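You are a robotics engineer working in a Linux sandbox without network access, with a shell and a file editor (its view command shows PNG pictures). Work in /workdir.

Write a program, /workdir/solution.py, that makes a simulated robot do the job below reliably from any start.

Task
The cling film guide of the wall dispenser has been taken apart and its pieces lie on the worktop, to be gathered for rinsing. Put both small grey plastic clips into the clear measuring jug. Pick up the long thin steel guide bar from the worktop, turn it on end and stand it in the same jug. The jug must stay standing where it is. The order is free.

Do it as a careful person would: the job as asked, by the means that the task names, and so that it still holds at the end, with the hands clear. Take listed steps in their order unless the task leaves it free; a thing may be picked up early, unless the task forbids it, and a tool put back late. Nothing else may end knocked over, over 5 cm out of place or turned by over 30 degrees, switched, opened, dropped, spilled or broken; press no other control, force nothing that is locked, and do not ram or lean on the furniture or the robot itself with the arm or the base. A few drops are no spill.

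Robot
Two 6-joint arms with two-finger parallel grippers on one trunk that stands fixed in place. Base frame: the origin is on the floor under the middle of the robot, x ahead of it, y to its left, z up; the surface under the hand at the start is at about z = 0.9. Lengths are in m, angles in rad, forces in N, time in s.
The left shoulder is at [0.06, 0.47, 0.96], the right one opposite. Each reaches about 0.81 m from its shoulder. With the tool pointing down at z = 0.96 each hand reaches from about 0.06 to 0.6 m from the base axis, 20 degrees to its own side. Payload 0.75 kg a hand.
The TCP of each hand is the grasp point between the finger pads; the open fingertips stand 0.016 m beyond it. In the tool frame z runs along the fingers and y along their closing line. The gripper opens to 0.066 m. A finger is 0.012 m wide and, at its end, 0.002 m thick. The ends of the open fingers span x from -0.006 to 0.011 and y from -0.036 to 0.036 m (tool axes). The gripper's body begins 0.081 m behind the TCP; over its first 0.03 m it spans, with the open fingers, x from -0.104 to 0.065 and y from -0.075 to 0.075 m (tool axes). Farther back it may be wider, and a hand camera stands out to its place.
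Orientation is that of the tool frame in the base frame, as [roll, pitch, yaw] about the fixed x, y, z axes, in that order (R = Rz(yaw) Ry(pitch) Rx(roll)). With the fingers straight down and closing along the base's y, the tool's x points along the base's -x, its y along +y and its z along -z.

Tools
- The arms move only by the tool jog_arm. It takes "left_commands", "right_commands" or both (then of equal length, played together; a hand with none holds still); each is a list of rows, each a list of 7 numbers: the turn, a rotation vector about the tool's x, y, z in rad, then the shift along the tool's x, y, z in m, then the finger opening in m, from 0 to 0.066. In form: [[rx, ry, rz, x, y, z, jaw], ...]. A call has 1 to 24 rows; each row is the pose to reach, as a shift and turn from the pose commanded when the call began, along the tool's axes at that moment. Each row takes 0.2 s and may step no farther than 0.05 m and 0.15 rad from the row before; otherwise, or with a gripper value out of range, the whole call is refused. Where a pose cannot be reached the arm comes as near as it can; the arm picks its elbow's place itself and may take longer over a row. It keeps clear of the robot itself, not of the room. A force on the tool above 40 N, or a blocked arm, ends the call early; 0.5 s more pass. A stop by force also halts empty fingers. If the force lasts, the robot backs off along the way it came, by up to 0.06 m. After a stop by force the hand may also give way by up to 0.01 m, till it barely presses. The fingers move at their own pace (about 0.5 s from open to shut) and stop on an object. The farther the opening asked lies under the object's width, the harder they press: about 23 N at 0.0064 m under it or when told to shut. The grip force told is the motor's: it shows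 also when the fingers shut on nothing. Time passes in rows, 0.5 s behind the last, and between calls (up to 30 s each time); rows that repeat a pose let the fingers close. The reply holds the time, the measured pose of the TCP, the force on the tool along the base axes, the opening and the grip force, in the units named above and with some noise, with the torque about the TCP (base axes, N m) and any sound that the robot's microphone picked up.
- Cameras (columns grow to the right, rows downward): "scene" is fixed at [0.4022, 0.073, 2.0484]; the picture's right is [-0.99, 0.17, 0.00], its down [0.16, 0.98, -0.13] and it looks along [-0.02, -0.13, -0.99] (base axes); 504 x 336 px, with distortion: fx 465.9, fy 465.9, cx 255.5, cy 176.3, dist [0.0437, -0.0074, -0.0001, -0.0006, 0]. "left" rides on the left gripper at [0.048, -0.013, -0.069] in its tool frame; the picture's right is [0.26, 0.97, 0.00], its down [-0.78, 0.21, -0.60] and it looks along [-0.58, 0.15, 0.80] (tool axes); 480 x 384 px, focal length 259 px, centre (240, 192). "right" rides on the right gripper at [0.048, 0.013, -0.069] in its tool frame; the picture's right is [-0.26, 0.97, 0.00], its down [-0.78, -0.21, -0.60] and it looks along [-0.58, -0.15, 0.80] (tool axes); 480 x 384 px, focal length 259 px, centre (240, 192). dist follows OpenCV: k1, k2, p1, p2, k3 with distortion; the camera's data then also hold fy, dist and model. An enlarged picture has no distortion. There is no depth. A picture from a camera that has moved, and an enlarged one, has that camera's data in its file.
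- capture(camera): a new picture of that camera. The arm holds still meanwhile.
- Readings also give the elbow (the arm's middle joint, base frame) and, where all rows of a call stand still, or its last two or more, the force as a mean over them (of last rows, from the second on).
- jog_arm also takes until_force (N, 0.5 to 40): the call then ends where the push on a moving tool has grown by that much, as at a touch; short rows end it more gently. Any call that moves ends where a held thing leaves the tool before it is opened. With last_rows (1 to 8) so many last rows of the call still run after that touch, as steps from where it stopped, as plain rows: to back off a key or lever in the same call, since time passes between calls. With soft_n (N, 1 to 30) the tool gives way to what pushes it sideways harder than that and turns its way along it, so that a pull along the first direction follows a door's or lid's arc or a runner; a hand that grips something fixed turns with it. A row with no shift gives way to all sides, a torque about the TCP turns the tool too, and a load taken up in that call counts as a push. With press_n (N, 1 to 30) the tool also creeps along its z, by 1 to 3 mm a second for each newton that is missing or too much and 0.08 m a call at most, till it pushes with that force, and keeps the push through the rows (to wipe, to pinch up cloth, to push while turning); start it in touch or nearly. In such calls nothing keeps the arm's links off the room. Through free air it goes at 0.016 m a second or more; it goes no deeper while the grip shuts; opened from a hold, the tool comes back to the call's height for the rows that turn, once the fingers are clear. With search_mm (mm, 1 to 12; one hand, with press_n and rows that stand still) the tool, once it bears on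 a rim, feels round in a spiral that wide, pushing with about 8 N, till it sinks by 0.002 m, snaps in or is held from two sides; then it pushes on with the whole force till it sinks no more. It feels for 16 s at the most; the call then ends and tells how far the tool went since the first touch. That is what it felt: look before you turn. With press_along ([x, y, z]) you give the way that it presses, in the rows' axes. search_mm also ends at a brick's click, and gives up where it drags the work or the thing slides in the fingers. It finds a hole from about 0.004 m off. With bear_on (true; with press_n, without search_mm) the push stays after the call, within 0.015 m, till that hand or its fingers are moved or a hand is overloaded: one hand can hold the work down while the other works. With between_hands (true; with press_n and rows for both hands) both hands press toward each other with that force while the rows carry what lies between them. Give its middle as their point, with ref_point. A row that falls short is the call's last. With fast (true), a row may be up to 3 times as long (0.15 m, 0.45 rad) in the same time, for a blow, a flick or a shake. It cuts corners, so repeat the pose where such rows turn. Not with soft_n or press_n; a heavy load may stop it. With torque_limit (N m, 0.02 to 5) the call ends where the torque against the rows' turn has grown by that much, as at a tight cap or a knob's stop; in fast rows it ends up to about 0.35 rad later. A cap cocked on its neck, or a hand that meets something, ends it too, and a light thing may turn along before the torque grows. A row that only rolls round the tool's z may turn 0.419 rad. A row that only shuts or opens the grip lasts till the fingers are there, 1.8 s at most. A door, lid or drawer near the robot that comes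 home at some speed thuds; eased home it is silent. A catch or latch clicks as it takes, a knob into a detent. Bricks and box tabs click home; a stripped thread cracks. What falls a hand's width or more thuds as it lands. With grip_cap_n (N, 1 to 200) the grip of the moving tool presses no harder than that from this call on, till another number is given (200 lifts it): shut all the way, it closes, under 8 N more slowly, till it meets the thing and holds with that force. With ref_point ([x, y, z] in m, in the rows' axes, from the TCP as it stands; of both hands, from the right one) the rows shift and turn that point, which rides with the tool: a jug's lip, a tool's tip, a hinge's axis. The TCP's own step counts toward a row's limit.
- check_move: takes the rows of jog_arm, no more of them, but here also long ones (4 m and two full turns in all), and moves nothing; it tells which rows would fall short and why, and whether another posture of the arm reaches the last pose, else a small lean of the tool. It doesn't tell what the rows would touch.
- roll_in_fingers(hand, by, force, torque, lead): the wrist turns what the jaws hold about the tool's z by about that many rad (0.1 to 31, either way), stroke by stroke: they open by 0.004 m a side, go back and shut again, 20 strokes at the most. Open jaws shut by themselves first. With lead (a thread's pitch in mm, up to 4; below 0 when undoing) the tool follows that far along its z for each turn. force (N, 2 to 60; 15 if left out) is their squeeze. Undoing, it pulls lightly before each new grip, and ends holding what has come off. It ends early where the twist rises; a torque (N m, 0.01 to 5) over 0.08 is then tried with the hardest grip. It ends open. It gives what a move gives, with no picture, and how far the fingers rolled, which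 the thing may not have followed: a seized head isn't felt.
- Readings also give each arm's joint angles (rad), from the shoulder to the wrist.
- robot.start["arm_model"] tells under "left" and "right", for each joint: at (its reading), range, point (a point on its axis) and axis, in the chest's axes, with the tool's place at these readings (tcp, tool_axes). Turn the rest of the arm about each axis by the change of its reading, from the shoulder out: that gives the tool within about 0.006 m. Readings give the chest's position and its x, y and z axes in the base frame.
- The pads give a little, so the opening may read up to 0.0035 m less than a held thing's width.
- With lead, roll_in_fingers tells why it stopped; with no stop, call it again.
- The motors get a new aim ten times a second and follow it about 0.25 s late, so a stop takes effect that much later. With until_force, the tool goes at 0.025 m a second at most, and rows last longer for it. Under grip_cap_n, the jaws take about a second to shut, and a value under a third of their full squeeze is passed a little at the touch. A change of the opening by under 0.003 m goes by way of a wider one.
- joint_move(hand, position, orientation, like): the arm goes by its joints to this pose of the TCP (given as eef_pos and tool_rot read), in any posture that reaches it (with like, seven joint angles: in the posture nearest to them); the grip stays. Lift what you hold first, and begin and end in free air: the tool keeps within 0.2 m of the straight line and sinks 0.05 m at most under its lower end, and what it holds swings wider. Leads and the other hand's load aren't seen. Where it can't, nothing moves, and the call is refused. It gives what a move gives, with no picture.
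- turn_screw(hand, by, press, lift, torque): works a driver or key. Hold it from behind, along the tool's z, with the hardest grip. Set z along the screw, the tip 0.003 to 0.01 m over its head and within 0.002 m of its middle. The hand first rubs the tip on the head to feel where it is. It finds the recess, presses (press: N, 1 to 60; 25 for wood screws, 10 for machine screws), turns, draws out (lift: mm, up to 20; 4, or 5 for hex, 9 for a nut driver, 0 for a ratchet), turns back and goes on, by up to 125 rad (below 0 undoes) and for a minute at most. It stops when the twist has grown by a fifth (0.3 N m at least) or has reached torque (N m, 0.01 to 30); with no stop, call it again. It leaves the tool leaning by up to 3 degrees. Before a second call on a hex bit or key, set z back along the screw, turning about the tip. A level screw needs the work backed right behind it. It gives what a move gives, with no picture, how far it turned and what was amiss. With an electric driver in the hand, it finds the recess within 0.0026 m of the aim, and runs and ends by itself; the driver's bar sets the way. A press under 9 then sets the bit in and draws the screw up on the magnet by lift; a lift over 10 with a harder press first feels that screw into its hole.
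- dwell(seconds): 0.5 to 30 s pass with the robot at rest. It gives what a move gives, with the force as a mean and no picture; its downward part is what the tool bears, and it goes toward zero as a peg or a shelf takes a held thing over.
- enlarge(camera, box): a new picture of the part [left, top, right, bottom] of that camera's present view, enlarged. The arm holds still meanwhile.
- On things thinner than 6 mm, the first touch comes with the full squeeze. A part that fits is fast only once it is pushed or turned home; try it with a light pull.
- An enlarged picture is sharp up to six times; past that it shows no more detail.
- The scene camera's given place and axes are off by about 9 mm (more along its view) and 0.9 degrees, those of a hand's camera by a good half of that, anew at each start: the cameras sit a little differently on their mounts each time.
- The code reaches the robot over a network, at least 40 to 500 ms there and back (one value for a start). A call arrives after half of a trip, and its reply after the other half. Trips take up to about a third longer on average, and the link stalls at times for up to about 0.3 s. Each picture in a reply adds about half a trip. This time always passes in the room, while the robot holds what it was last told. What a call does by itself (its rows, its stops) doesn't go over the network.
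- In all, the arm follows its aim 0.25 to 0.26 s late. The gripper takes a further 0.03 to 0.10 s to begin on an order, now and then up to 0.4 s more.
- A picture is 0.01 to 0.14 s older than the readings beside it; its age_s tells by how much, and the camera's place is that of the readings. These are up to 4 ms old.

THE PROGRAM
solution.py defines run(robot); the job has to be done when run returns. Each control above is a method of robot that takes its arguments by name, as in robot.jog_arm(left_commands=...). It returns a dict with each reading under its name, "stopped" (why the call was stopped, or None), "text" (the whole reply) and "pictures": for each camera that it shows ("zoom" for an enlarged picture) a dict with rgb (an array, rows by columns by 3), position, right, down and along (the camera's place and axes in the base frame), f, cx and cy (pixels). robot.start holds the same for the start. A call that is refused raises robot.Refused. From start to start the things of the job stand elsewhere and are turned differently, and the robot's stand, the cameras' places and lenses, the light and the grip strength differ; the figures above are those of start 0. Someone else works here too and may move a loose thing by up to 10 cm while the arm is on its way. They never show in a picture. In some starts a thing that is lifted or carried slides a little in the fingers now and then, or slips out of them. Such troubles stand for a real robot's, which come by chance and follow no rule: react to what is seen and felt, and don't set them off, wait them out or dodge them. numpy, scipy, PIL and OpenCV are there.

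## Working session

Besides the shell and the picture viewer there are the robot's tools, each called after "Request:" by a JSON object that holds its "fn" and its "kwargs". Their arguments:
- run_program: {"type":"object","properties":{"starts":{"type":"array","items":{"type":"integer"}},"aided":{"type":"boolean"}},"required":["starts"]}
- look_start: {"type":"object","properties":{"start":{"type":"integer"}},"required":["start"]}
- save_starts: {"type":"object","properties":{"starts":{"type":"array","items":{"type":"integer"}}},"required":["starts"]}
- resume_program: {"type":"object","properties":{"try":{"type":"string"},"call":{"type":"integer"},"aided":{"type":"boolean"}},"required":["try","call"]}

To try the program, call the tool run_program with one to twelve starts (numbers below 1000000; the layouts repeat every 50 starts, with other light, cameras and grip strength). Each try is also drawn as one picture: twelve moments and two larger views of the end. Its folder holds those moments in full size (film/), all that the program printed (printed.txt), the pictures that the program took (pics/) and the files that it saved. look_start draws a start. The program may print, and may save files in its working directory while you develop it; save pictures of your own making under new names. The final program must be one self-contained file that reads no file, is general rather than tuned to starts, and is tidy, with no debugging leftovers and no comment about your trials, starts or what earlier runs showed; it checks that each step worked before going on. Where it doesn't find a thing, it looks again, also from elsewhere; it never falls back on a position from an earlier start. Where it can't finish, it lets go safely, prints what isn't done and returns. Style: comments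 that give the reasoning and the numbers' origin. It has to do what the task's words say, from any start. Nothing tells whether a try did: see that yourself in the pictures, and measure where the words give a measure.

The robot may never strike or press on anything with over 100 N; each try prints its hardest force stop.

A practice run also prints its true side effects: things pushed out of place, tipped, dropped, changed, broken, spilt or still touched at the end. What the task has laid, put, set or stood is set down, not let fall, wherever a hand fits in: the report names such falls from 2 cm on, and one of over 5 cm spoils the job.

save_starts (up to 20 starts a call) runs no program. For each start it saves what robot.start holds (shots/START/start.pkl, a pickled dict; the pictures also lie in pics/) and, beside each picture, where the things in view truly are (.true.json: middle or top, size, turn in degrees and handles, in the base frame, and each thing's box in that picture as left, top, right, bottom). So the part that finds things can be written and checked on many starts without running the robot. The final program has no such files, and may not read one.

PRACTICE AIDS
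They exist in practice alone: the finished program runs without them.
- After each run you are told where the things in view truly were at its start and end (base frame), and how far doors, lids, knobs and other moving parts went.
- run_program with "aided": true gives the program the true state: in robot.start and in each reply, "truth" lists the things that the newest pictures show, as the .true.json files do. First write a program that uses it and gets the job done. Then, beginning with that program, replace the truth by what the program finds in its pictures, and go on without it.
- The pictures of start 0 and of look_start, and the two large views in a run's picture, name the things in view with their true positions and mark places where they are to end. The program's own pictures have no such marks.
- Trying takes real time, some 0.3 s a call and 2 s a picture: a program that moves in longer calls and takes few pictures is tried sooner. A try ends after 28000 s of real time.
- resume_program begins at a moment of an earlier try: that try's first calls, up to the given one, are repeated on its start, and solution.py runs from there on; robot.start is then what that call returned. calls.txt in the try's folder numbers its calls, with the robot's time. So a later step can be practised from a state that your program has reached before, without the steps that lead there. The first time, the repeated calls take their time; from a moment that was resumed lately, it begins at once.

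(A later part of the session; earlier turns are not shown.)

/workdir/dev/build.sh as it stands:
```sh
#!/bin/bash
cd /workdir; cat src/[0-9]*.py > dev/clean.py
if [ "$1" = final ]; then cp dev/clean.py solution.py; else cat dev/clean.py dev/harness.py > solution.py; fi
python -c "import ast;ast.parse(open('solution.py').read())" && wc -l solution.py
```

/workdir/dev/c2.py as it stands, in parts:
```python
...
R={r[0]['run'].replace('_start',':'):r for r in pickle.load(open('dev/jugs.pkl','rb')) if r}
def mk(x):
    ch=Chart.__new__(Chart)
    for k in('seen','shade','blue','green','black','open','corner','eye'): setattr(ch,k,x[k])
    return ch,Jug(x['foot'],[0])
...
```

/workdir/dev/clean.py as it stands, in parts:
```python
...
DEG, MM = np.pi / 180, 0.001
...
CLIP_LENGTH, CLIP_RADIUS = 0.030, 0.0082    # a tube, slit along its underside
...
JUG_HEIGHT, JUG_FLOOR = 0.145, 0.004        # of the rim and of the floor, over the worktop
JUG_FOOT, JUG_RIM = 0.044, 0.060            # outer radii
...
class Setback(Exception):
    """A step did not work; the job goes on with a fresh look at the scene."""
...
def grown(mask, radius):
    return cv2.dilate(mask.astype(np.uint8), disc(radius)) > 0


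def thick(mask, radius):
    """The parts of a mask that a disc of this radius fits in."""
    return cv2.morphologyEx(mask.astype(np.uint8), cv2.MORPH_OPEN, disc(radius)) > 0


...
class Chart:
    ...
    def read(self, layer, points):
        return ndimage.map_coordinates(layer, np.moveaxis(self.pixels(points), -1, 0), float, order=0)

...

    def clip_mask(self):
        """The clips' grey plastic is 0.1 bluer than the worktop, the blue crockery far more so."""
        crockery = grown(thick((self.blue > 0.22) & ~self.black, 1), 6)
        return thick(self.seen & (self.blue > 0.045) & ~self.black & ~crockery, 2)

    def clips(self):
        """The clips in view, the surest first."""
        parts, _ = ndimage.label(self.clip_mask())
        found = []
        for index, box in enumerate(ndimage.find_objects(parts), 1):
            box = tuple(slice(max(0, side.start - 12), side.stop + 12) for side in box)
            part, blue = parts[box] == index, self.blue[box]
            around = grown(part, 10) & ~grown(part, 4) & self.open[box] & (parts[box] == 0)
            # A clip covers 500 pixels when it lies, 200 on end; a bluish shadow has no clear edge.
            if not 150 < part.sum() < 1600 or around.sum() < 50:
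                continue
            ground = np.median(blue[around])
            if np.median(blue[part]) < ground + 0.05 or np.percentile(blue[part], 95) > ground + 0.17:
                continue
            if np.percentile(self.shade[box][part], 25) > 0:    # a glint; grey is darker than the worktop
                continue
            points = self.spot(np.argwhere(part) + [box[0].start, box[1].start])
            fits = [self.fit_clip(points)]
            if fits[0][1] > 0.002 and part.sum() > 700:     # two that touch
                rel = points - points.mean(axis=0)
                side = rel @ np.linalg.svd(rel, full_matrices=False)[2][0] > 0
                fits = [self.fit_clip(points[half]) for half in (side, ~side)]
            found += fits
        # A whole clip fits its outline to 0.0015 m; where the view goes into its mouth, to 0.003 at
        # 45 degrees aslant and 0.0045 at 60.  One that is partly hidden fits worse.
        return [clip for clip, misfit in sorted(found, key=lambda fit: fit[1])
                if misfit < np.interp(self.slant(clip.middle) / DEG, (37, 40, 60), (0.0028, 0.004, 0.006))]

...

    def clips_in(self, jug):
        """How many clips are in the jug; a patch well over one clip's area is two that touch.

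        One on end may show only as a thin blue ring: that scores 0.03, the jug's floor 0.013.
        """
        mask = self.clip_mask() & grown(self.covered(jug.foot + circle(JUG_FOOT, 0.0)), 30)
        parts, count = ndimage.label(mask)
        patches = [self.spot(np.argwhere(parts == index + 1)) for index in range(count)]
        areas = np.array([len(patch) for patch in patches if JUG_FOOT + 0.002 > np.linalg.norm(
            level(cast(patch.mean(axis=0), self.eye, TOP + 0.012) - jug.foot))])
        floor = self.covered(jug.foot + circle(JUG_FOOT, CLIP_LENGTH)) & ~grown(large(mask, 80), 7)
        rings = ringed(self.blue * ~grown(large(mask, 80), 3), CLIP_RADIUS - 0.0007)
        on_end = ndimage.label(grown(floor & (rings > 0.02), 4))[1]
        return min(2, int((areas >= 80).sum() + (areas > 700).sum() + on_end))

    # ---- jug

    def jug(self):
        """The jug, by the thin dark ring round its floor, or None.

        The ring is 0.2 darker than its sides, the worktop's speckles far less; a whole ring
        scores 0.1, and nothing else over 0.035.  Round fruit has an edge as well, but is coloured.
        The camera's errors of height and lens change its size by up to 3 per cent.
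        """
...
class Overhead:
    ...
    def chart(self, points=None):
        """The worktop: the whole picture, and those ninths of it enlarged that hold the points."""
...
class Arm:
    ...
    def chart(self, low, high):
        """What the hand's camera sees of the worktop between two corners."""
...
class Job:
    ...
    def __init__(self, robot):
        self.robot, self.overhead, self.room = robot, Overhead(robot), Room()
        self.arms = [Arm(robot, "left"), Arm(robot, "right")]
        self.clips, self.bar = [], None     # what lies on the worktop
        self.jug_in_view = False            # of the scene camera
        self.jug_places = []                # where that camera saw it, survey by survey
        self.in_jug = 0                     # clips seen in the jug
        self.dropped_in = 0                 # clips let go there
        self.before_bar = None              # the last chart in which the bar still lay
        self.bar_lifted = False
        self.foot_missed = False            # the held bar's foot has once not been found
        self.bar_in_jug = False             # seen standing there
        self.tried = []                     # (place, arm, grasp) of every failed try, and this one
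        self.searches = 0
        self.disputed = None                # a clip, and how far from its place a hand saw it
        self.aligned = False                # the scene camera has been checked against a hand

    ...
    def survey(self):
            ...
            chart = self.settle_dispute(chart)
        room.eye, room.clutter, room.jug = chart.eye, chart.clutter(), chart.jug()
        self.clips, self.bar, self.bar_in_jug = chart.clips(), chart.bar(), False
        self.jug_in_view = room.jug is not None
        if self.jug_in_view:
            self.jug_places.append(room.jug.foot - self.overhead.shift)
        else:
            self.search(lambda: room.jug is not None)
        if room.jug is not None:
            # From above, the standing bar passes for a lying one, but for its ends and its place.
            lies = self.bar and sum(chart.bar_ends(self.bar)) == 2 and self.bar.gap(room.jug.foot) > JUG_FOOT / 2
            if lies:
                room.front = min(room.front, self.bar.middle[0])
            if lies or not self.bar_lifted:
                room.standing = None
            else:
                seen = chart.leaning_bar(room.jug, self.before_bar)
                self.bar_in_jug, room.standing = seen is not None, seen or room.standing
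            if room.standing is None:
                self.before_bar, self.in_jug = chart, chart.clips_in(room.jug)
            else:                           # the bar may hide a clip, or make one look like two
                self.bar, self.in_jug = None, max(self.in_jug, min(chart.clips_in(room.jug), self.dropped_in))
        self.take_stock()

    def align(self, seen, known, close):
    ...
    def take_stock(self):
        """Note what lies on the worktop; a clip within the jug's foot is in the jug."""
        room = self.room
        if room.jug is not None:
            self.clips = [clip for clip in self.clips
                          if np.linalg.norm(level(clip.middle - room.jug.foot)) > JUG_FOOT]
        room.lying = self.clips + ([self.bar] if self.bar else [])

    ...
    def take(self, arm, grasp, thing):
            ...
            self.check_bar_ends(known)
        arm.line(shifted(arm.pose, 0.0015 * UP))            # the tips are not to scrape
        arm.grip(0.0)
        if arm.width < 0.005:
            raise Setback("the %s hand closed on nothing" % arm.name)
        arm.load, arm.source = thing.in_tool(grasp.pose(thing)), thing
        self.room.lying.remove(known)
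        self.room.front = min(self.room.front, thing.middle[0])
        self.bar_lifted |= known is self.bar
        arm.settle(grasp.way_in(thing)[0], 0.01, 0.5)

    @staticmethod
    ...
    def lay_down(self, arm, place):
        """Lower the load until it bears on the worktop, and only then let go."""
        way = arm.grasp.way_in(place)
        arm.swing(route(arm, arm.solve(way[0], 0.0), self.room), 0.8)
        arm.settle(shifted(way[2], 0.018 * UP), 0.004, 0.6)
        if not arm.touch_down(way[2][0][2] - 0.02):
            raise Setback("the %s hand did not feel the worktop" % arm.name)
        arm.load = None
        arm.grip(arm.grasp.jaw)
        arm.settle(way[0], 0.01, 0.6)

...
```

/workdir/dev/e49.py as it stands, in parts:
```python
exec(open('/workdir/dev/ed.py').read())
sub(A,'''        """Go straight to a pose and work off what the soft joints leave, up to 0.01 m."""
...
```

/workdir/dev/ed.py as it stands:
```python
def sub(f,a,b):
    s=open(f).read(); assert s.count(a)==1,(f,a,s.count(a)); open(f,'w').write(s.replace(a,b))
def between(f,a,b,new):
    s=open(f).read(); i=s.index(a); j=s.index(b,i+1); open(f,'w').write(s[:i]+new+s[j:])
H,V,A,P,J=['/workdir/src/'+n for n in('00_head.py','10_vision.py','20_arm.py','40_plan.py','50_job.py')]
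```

View /workdir/dev/m.png

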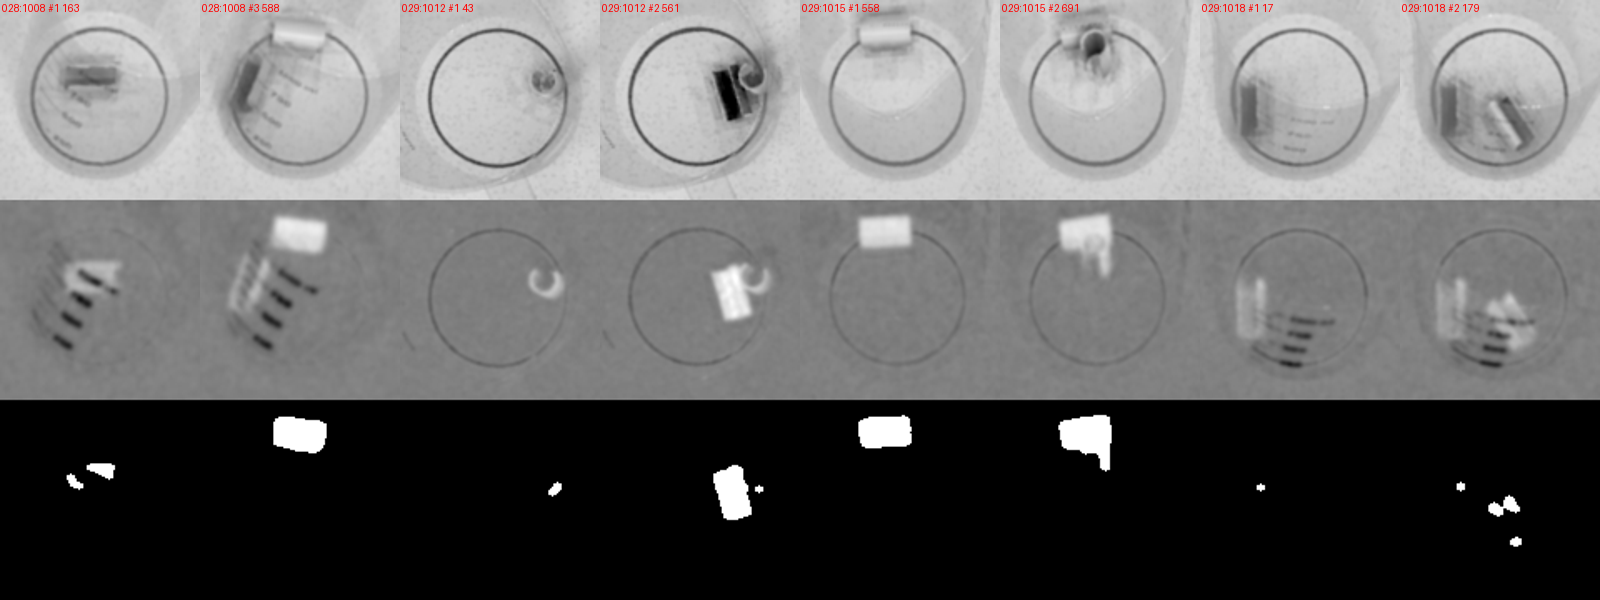

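```bash
cd /workdir; cat > dev/c3.py <<'EOF'
exec(open('dev/c2.py').read().split("if __name__")[0])
def blue_in(ch,jug,th=0.025):
    g=np.mgrid[-60:61,-60:61].transpose(1,2,0)*MM
    pts=jug.foot+np.insert(g,2,0.012,axis=-1)
    inside=np.hypot(g[...,0],g[...,1])<JUG_FOOT+0.003
    b=ch.read(ch.blue*ch.open,pts); b=b-np.percentile(b[inside],40)
    return inside&thick(b>th,1)
rows=[]
for key,r in R.items():
    M=[blue_in(*mk(x)) for x in r]
    for i in range(1,len(r)):
        new=(M[i]&~grown(M[i-1],2)).sum(); 
        rows.append((key,i,r[i-1]['old'],r[i]['old'],r[i-1]['out']-r[i]['out'],r[i-1]['lies'] and not r[i]['lies'],int(M[i-1].sum()),int(M[i].sum()),int(new),int(1000*np.linalg.norm(r[i]['foot']-r[i-1]['foot']))))
print('empty',sorted([int(blue_in(*mk(r[0])).sum()) for r in R.values()])[-8:])
drop=[x for x in rows if not x[5] and (x[3]>x[2] or x[4]>0)]; no=[x for x in rows if not x[5] and x not in drop]; bar=[x for x in rows if x[5]]
print(len(drop),len(no),len(bar))
print('drop, least new'); [print(x) for x in sorted(drop,key=lambda x:x[8])[:14]]
print('drop, least growth'); [print(x) for x in sorted(drop,key=lambda x:x[7]-x[6])[:14]]
print('no drop, most new'); [print(x) for x in sorted(no,key=lambda x:-x[8])[:8]]
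print('no drop, most growth'); [print(x) for x in sorted(no,key=lambda x:x[6]-x[7])[:8]]
print('bar, most growth'); [print(x) for x in sorted(bar,key=lambda x:x[6]-x[7])[:5]]
EOF
python dev/c3.py
```

```text
empty [0, 0, 7, 7, 67, 68, 72, 491]
204 185 98
drop, least new
('017:35', 2, 0, 0, 1, False, 0, 0, 0, 0)
('028:1004', 2, 1, 2, 1, False, 536, 668, 128, 0)
('015:21', 1, 0, 1, 1, False, 0, 154, 154, 1)
('029:1015', 2, 1, 1, 1, False, 624, 828, 158, 0)
('015:15', 4, 1, 2, 1, False, 569, 741, 173, 0)
('016:33', 2, 0, 1, 1, False, 0, 180, 180, 0)
('029:1012', 1, 0, 1, 1, False, 0, 196, 196, 0)
('016:29', 2, 1, 2, 1, False, 379, 650, 252, 0)
('024:42', 3, 0, 1, 1, False, 0, 262, 262, 0)
('020:66', 2, 0, 1, 1, False, 0, 293, 293, 0)
('018:50', 1, 0, 1, 1, False, 0, 313, 313, 0)
('017:37', 2, 1, 2, 1, False, 631, 1000, 369, 0)
('016:29', 1, 0, 1, 1, False, 0, 379, 379, 0)
('028:1008', 1, 0, 2, 1, False, 0, 413, 413, 1)
drop, least growth
('017:35', 2, 0, 0, 1, False, 0, 0, 0, 0)
('028:1004', 2, 1, 2, 1, False, 536, 668, 128, 0)
('015:21', 1, 0, 1, 1, False, 0, 154, 154, 1)
('020:86', 2, 1, 2, 1, False, 583, 754, 640, 0)
('015:15', 4, 1, 2, 1, False, 569, 741, 173, 0)
('016:33', 2, 0, 1, 1, False, 0, 180, 180, 0)
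('029:1012', 1, 0, 1, 1, False, 0, 196, 196, 0)
('029:1015', 2, 1, 1, 1, False, 624, 828, 158, 0)
('024:42', 3, 0, 1, 1, False, 0, 262, 262, 0)
('016:29', 2, 1, 2, 1, False, 379, 650, 252, 0)
('020:66', 2, 0, 1, 1, False, 0, 293, 293, 0)
('018:50', 1, 0, 1, 1, False, 0, 313, 313, 0)
('017:37', 2, 1, 2, 1, False, 631, 1000, 369, 0)
('016:29', 1, 0, 1, 1, False, 0, 379, 379, 0)
no drop, most new
('026:105', 6, 2, 2, 0, False, 1167, 1001, 561, 0)
('021:136', 4, 2, 2, 0, False, 1181, 679, 224, 1)
('029:1017', 6, 2, 2, 0, False, 1246, 902, 105, 1)
('022:239', 2, 1, 1, 0, False, 698, 724, 22, 0)
('021:55', 3, 2, 2, 0, False, 1211, 947, 20, 0)
('020:79', 2, 1, 1, 0, False, 688, 691, 19, 0)
('018:50', 2, 1, 1, 0, False, 313, 314, 2, 0)
('020:79', 3, 1, 1, 0, False, 691, 685, 2, 0)
no drop, most growth
('022:239', 2, 1, 1, 0, False, 698, 724, 22, 0)
('028:1008', 2, 2, 2, 0, False, 413, 438, 0, 0)
('015:10', 2, 1, 1, 0, False, 577, 589, 0, 0)
('028:1005', 2, 1, 1, 0, False, 665, 675, 0, 0)
('020:72', 2, 1, 1, 0, False, 592, 601, 0, 0)
('020:139', 3, 1, 1, 0, False, 600, 608, 0, 0)
('027:253', 1, 0, 0, 0, False, 491, 499, 0, 0)
('022:124', 2, 1, 1, 0, False, 580, 587, 0, 0)
bar, most growth
('024:48', 4, 2, 2, 0, True, 1135, 1579, 406, 0)
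('026:96', 4, 2, 2, 0, True, 1158, 1232, 181, 1)
('024:42', 5, 2, 2, 0, True, 746, 806, 0, 0)
('029:1017', 5, 2, 2, 0, True, 1188, 1246, 0, 0)
('017:36', 5, 1, 2, 0, True, 917, 973, 53, 1)
```

```bash
cd /workdir; cat > dev/e50.py <<'EOF'
exec(open('dev/ed.py').read())
between(V,'    def clips_in(self, jug):','    # ---- jug','''    def clip_colour_in(self, jug):
        """Mask of the clips' colour on the jug's floor, a pixel to the millimetre about its foot.

        Through the wall, or looked at from its open side, a clip is only some 0.04 bluer.
        """
        grid = np.moveaxis(np.mgrid[-50:51, -50:51], 0, -1) * MM
        floor = np.linalg.norm(grid, axis=2) < JUG_FOOT + 0.003
        blue = self.read(self.blue * self.open, jug.foot + np.insert(grid, 2, JUG_FLOOR + CLIP_RADIUS, axis=2))
        return floor & thick(blue > np.percentile(blue[floor], 40) + 0.025, 1)

''')
between(V,'    def clip_mask(self):','    def clips(self):','')
sub(V,'''        """The clips in view, the surest first."""
        parts, _ = ndimage.label(self.clip_mask())
''','''        """The clips in view, the surest first.

        Their grey plastic is 0.1 bluer than the worktop, the blue crockery far more so.
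        """
        crockery = grown(thick((self.blue > 0.22) & ~self.black, 1), 6)
        parts, _ = ndimage.label(thick(self.seen & (self.blue > 0.045) & ~self.black & ~crockery, 2))
''')
sub(J,'''        self.in_jug = 0                     # clips seen in the jug
        self.dropped_in = 0                 # clips let go there
''','''        self.in_jug = 0                     # clips seen to have arrived in the jug
        self.dropped_in = 0                 # clips let go there
        self.jug_floor = None               # where it showed their colour at the last survey
        self.clip_away = False              # since then, one has been lifted and not laid down
''')
sub(J,'''        if room.jug is not None:
            # From above,''','''        if room.jug is not None:
            self.count_clips(chart)
            # From above,''')
sub(J,'''                self.before_bar, self.in_jug = chart, chart.clips_in(room.jug)
            else:                           # the bar may hide a clip, or make one look like two
                self.bar, self.in_jug = None, max(self.in_jug, min(chart.clips_in(room.jug), self.dropped_in))
        self.take_stock()
''','''                self.before_bar = chart
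            else:
                self.bar = None
        self.take_stock()

    def count_clips(self, chart):
        """A clip has arrived if the jug's floor shows its colour where it did not before.

        Two of them may overlap, so they are counted as they come.  Even on end and against the
        other, a clip adds 130 pixels; the camera's grain adds 20 at the most.
        """
        before, self.jug_floor = self.jug_floor, chart.clip_colour_in(self.room.jug)
        if self.clip_away and (self.jug_floor & ~grown(before, 2)).sum() > 50:
            self.in_jug += 1
        self.clip_away = False
''')
sub(J,'''        self.bar_lifted |= known is self.bar
''','''        self.bar_lifted |= known is self.bar
        self.clip_away = known is not self.bar
''')
sub(J,'''            raise Setback("the %s hand did not feel the worktop" % arm.name)
        arm.load = None
''','''            raise Setback("the %s hand did not feel the worktop" % arm.name)
        arm.load, self.clip_away = None, False
''')
EOF
python dev/e50.py; grep -n "clip_mask\|clips_in\|in_jug\b" src/*.py dev/harness.py | cut -c1-170
cat > dev/c4.py <<'EOF'
exec(open('dev/c2.py').read().split("if __name__")[0])
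bad=0
for key,r in R.items():
    M=[mk(x)[0].clip_colour_in(mk(x)[1]) for x in r]
    new=[int((M[i]&~grown(M[i-1],2)).sum()) for i in range(1,len(r))]
    k=sum(n>50 for n in new[:-1])
    if k!=2 or any(15<n<150 for n in new[:-1]): print(key,k,new)
print(len(R))
EOF
python dev/c4.py
```

```text
src/50_job.py:17:        self.in_jug = 0                     # clips seen to have arrived in the jug
src/50_job.py:24:        self.bar_in_jug = False             # seen standing there
src/50_job.py:46:        if self.in_jug < 2:
src/50_job.py:47:            left.append("%d of the 2 clips seen in the jug" % self.in_jug)
src/50_job.py:48:        return left + ([] if self.bar_in_jug else ["the bar is not seen standing in the jug"])
src/50_job.py:61:        self.clips, self.bar, self.bar_in_jug = chart.clips(), chart.bar(), False
src/50_job.py:77:                self.bar_in_jug, room.standing = seen is not None, seen or room.standing
src/50_job.py:92:            self.in_jug += 1
src/50_job.py:201:        if min(self.in_jug, self.dropped_in) < 2:
src/50_job.py:202:            if self.in_jug < 2 and not self.wanted_clips() and self.searches < 2:
src/50_job.py:233:        clips, lacking = self.wanted_clips(), 2 - min(self.in_jug, self.dropped_in)
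src/50_job.py:234:        return any(self.fetch(some, clip_grasps, ways, self.put_in_jug, 4)
src/50_job.py:247:        return self.fetch([self.bar], bar_grasps, ways, self.stand_in_jug, 9)
src/50_job.py:350:    def put_in_jug(self, arm):
src/50_job.py:373:    def stand_in_jug(self, arm):
dev/harness.py:53:    note('SURVEY jug',R.jug and _mm(R.jug.foot)[:2],R.jug and tj and _mm(R.jug.foot-tj.foot)[:2],'bar',j.bar and _mm(j.bar.middle)[:2],j.bar and tb and 
dev/harness.py:80:for _n in('lay_down','put_in_jug','stand_in_jug','search','recover'): _wrap(Job,_n,before=lambda j,*a,_n=_n:note(_n.upper()))
015:22 1 [0, 554, 0, 661]
015:24 0 [0, 0, 0, 0, 0, 0, 0, 0, 0, 0, 0, 0, 0, 0, 0, 0, 0, 0, 0, 0]
017:39 1 [600, 0]
020:79 2 [608, 19, 2, 500, 71]
021:189 1 [0, 0, 0, 576, 0, 234]
022:239 2 [664, 22, 618, 89]
023:103 1 [0, 0, 602, 0, 0]
028:1004 2 [536, 128, 0]
104
```

```bash
cd /workdir; cat src/20_arm.py
```

```text
# ---------------------------------------------------------------- the arms

# The tool's axes with all wrist joints at zero, in the forearm's axes (x along the forearm).
FLANGE = np.array([[0.0, 0.0, 1.0], [0.0, 1.0, 0.0], [-1.0, 0.0, 0.0]])
MOVING = [0, 1, 3, 4, 5, 6]                 # the third of the seven listed joints is fixed


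@lru_cache(maxsize=None)
def hand_points(jaw):
    """Points on the fingers, the gripper's body and its camera, in the tool frame.

    The fingers are wedges that widen from their ends to 0.06 m by 0.035 m; the body is a cross
    of the rail (along y) and a bracket (along x), as wide as the robot's description says.
    """
    points = []
    for z in np.linspace(TIP[2], -0.075, 8):
        part = min(1.0, (TIP[2] - z) / 0.07)
        points += [(TIP[0] + sx * (0.007 + 0.023 * part), sy * (jaw / 2 + 0.002 + 0.033 * part), z)
                   for sx in (-1, 0, 1) for sy in (-1, 1)]
    for z in (-0.081, -0.115):
        points += product((-0.035, 0.0, 0.035), np.linspace(-0.075, 0.075, 9), [z])
        points += product(np.linspace(-0.104, 0.065, 10), (-0.03, 0.0, 0.03), [z])
    points += product((0.035, 0.063), (-0.026, 0.0, 0.026), (-0.057, -0.081))
    points += product((-0.04, 0.04), (-0.04, 0.04), (-0.14, -0.17, -0.2, -0.23))
    return np.array(points)


class Arm:
    """One arm: its kinematics, its newest readings and its moves."""

    def __init__(self, robot, name):
        self.robot, self.name, self.reply, self.jaw = robot, name, robot.start, JAW_OPEN
        self.load = None                    # what the hand holds, as a Rod in the tool frame
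        self.grasp, self.source = None, None    # how it was taken, and how it lay then
        self.mounts = []                    # measurements of how far its camera sits off its place
        model, chest = robot.start["arm_model"][name], np.array(robot.start["chest position"])
        point, at = np.array(model["point"]) + chest, model["at"]
        upper, fore = point[3] - point[1], point[5] - point[3]
        self.shoulder, self.range = point[1], np.array(model["range"])[MOVING]
        self.upper, self.fore = np.linalg.norm(upper), np.linalg.norm(fore)
        self.hand = np.linalg.norm(model["tcp"] + chest - point[5])
        self.mirror = np.sign(model["axis"][0][2])      # one arm is the other's mirror image
        # The links' slopes at zero readings, taken in the arm's own plane, which may be swung aside.
        outward = np.cross(model["axis"][1], UP)
        self.upper_rise = np.arctan2(upper[2], upper @ outward) + at[1]
        self.fore_rise = np.arctan2(fore[2], fore @ outward) + at[1] + at[3]
        # It waits straight ahead of its shoulder, fingers down, out of the scene camera's way.
        self.home = self.solve((self.shoulder + [0.24, 0.0, 0.2], frame(-UP, -heading(0))))
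        self.measure_mount(View(robot.start["pictures"][name]))

    @property
    def joints(self):
        return np.array(self.reply[self.name + "_joint angles"])[MOVING]

    @property
    def pose(self):
        return (np.array(self.reply[self.name + "_eef_pos"]),
                Rotation.from_euler("xyz", self.reply[self.name + "_tool_rot"]).as_matrix())

    @property
    def width(self):
        return self.reply[self.name + "_gripper_width"]

    @property
    def at_home(self):
        return np.abs(self.joints - self.home).max() < 0.1

    def forward(self, q):
        """The tool's pose at joint angles q, and the elbow's place."""
        swing = turn(2, self.mirror * q[0])
        elbow = self.shoulder + (swing @ turn(1, q[1] - self.upper_rise))[:, 0] * self.upper
        fore = swing @ turn(1, q[1] + q[2] - self.fore_rise)
        axes = fore @ turn(0, self.mirror * q[3]) @ turn(1, q[4]) @ turn(0, self.mirror * q[5]) @ FLANGE
        return (elbow + fore[:, 0] * self.fore + axes[:, 2] * self.hand, axes), elbow

    def solve(self, pose, spare=0.02):
        """Joint angles for a pose, or None.

        Only one posture is used (elbow up, wrist bent one way by 0.25 rad or more), so that no
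        path crosses a singular pose.  `spare` of the reach, and a like part of each joint's
        range, is kept for corrections.
        """
        wrist = pose[0] - pose[1][:, 2] * self.hand - self.shoulder
        far, a, b = np.linalg.norm(wrist), self.upper, self.fore
        if not 0.2 < far < a + b - spare:
            return None
        swing, rise = bearing(wrist), np.arcsin(wrist[2] / far)
        upper = rise + np.arccos((a * a + far * far - b * b) / (2 * a * far))
        fore = rise - np.arccos((b * b + far * far - a * a) / (2 * b * far))
        m = (turn(2, swing) @ turn(1, -fore)).T @ pose[1] @ FLANGE.T
        q = np.array([self.mirror * swing, self.upper_rise - upper,
                      self.fore_rise - self.upper_rise + upper - fore,
                      self.mirror * np.arctan2(m[1, 0], -m[2, 0]), np.arccos(np.clip(m[0, 0], -1, 1)),
                      self.mirror * np.arctan2(m[0, 1], m[0, 2])])
        margin = 5 * spare
        inside = np.all(q > self.range[:, 0] + margin) and np.all(q < self.range[:, 1] - margin)
        return q if inside and q[4] > 0.15 + margin else None

    def solve_all(self, poses, spare=0.02):
        """Joint angles for a chain of poses, or None if one fails or a joint would wrap round."""
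        chain = []
        for pose in poses:
            q = self.solve(pose, spare)
            if q is None or (chain and np.abs(q - chain[-1]).max() > 1.5):
                return None
            chain.append(q)
        return chain

    def measure_mount(self, view):
        """Note the shift of the camera that puts the fingers' near corners where they show.

        The camera sits some millimetres off its given place, too much for so small a clip.
        """
        corners = np.array([[0.007, side * (self.width / 2 + 0.001), TIP[2]] for side in (-1, 1)])
        pointing = corners + [[0.0016, 0.0011, 0], [0.0016, -0.0011, 0]]    # halving each corner
        expected = view.pixels(placed(corners, self.pose))
        tips = [view.fingertip(pixel, ahead - pixel, 55)
                for pixel, ahead in zip(expected, view.pixels(placed(pointing, self.pose)))]
        if all(tip is not None for tip in tips):
            fit = least_squares(lambda shift: (view.pixels(placed(corners - shift, self.pose)) - tips).ravel(),
                                np.zeros(3))
            if np.linalg.norm(fit.fun) < 1.8 and np.linalg.norm(fit.x) < 0.025:
                self.mounts.append(fit.x)

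    def chart(self, low, high):
        """What the hand's camera sees of the worktop between two corners."""
        view = View(self.robot.capture(camera=self.name)["pictures"][self.name])
        if self.load is None and self.pose[0][2] > CLUTTER:     # lower down, shadows blunt the tips
            self.measure_mount(view)
        if self.mounts:
            view.eye += self.pose[1] @ np.median(self.mounts, axis=0)
        return Chart([view], low, high)

    def jog(self, rows, **options):
        rows = [[float(v) for v in row] for row in rows]
        self.reply = self.robot.jog_arm(**{self.name + "_commands": rows}, **options)
        return self.reply["stopped"]

    def follow(self, path, pace=1.0, **options):
        """Run along path(0..1), a pose; returns why the move was stopped, or None.

        At pace 1 a row takes 0.035 m or 0.12 rad at most, which leaves room under the limits of
        0.05 m and 0.15 rad; the move starts and ends more slowly, so that nothing is flung.
        """
        parts = np.linspace(0, 1, 121)      # 120 divides evenly among a route's legs
        poses = [path(t) for t in parts]
        steps = [max(np.linalg.norm(b[0] - a[0]) / 0.035,
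                     np.linalg.norm(turn_between(a[1], b[1])) / 0.12, 1e-6) / pace
                 for a, b in zip(poses, poses[1:])]
        run = np.concatenate([[0], np.cumsum(steps)])
        count = int(np.ceil(run[-1]))
        share = np.ones(count) if count < 3 else np.array([0.4] + [1] * count + [0.4])
        marks = np.concatenate([[0], np.cumsum(share)]) * run[-1] / share.sum()
        poses = [path(t) for t in np.interp(marks, run, parts)]
        for first in range(0, len(poses) - 1, 24):
            p, axes = poses[first]
            stop = self.jog([[*turn_between(axes, b), *((a - p) @ axes), self.jaw]
                             for a, b in poses[first + 1:first + 25]], **options)
            if stop:
                return stop
        return None

    def check(self, stop):
        if self.load is not None and (self.width < 0.005 or "left the" in (stop or "")):
            self.load = None
            raise Setback("the %s hand lost what it held" % self.name)
        if stop:
            raise Setback("the %s arm was stopped: %s" % (self.name, stop))

    def line(self, goal, pace=1.0):
        start = self.pose
        self.check(self.follow(lambda t: pose_between(start, goal, t), pace))

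    def settle(self, goal, within=0.002, pace=1.0):
        """Go straight to a pose and work off what the soft joints leave, up to 0.01 m.

        Far out, friction holds the shoulder while the elbow bends, so that a descent runs on by
        half its length, 0.03 m at the most.  It therefore first stops short.
        """
        sink = self.pose[0][2] - goal[0][2]
        if sink > 0.02:
            self.line(pose_between(goal, self.pose, min(0.4, 0.03 / sink)), pace)
        self.line(goal, pace)
        for _ in range(3):
            if np.linalg.norm(goal[0] - self.pose[0]) < within:
                break
            self.line(pose_between(self.pose, goal, 0.8))

    def swing(self, stations, pace=1.0):
        """Go by the joints through a list of joint angles."""
        stations = np.array([self.joints] + list(stations))
        marks = np.linspace(0, 1, len(stations))
        self.check(self.follow(
            lambda t: self.forward([np.interp(t, marks, column) for column in stations.T])[0], pace))

    def touch_down(self, lowest):
        """Sink with a push of 3 N until the hand bears on something; False if it got to `lowest`.

        A plain stop on force would mistake the joints' friction for a touch; pressing discounts
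        it.  Eight rows sink about 0.011 m, of which the first may all go into that friction.
        """
        for call in range(12):
            height = self.pose[0][2]
            if height < lowest:
                return False
            down = [float(v) for v in -UP @ self.pose[1]]
            self.check(self.jog([[0, 0, 0, 0, 0, 0, self.jaw]] * 8, press_n=3.0, press_along=down))
            if call and height - self.pose[0][2] < 0.001:
                return True
        return False

    def grip(self, jaw):
        """Open or shut the fingers; three rows give them the 0.5 s that they need."""
        self.jaw = jaw
        self.jog([[0, 0, 0, 0, 0, 0, jaw]] * 3)
```

```bash
cd /workdir; dev/build.sh final; cp solution.py dev/final_v3.py; md5sum solution.py; python -m pyflakes solution.py 2>&1 | head; awk 'length>118' solution.py | wc -l; grep -n "print(" solution.py
```

```text
1586 solution.py
46a8259094acf6180d0fe75ebe5b30d0  solution.py
python3.13: No module named pyflakes
0
1139:                print("setback:", trouble)
1552:                    print("setback:", trouble)
1583:        print("setback:", trouble)
1586:    print("not done: " + "; ".join(left) if left else "done: both clips and the bar are in the jug")
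```

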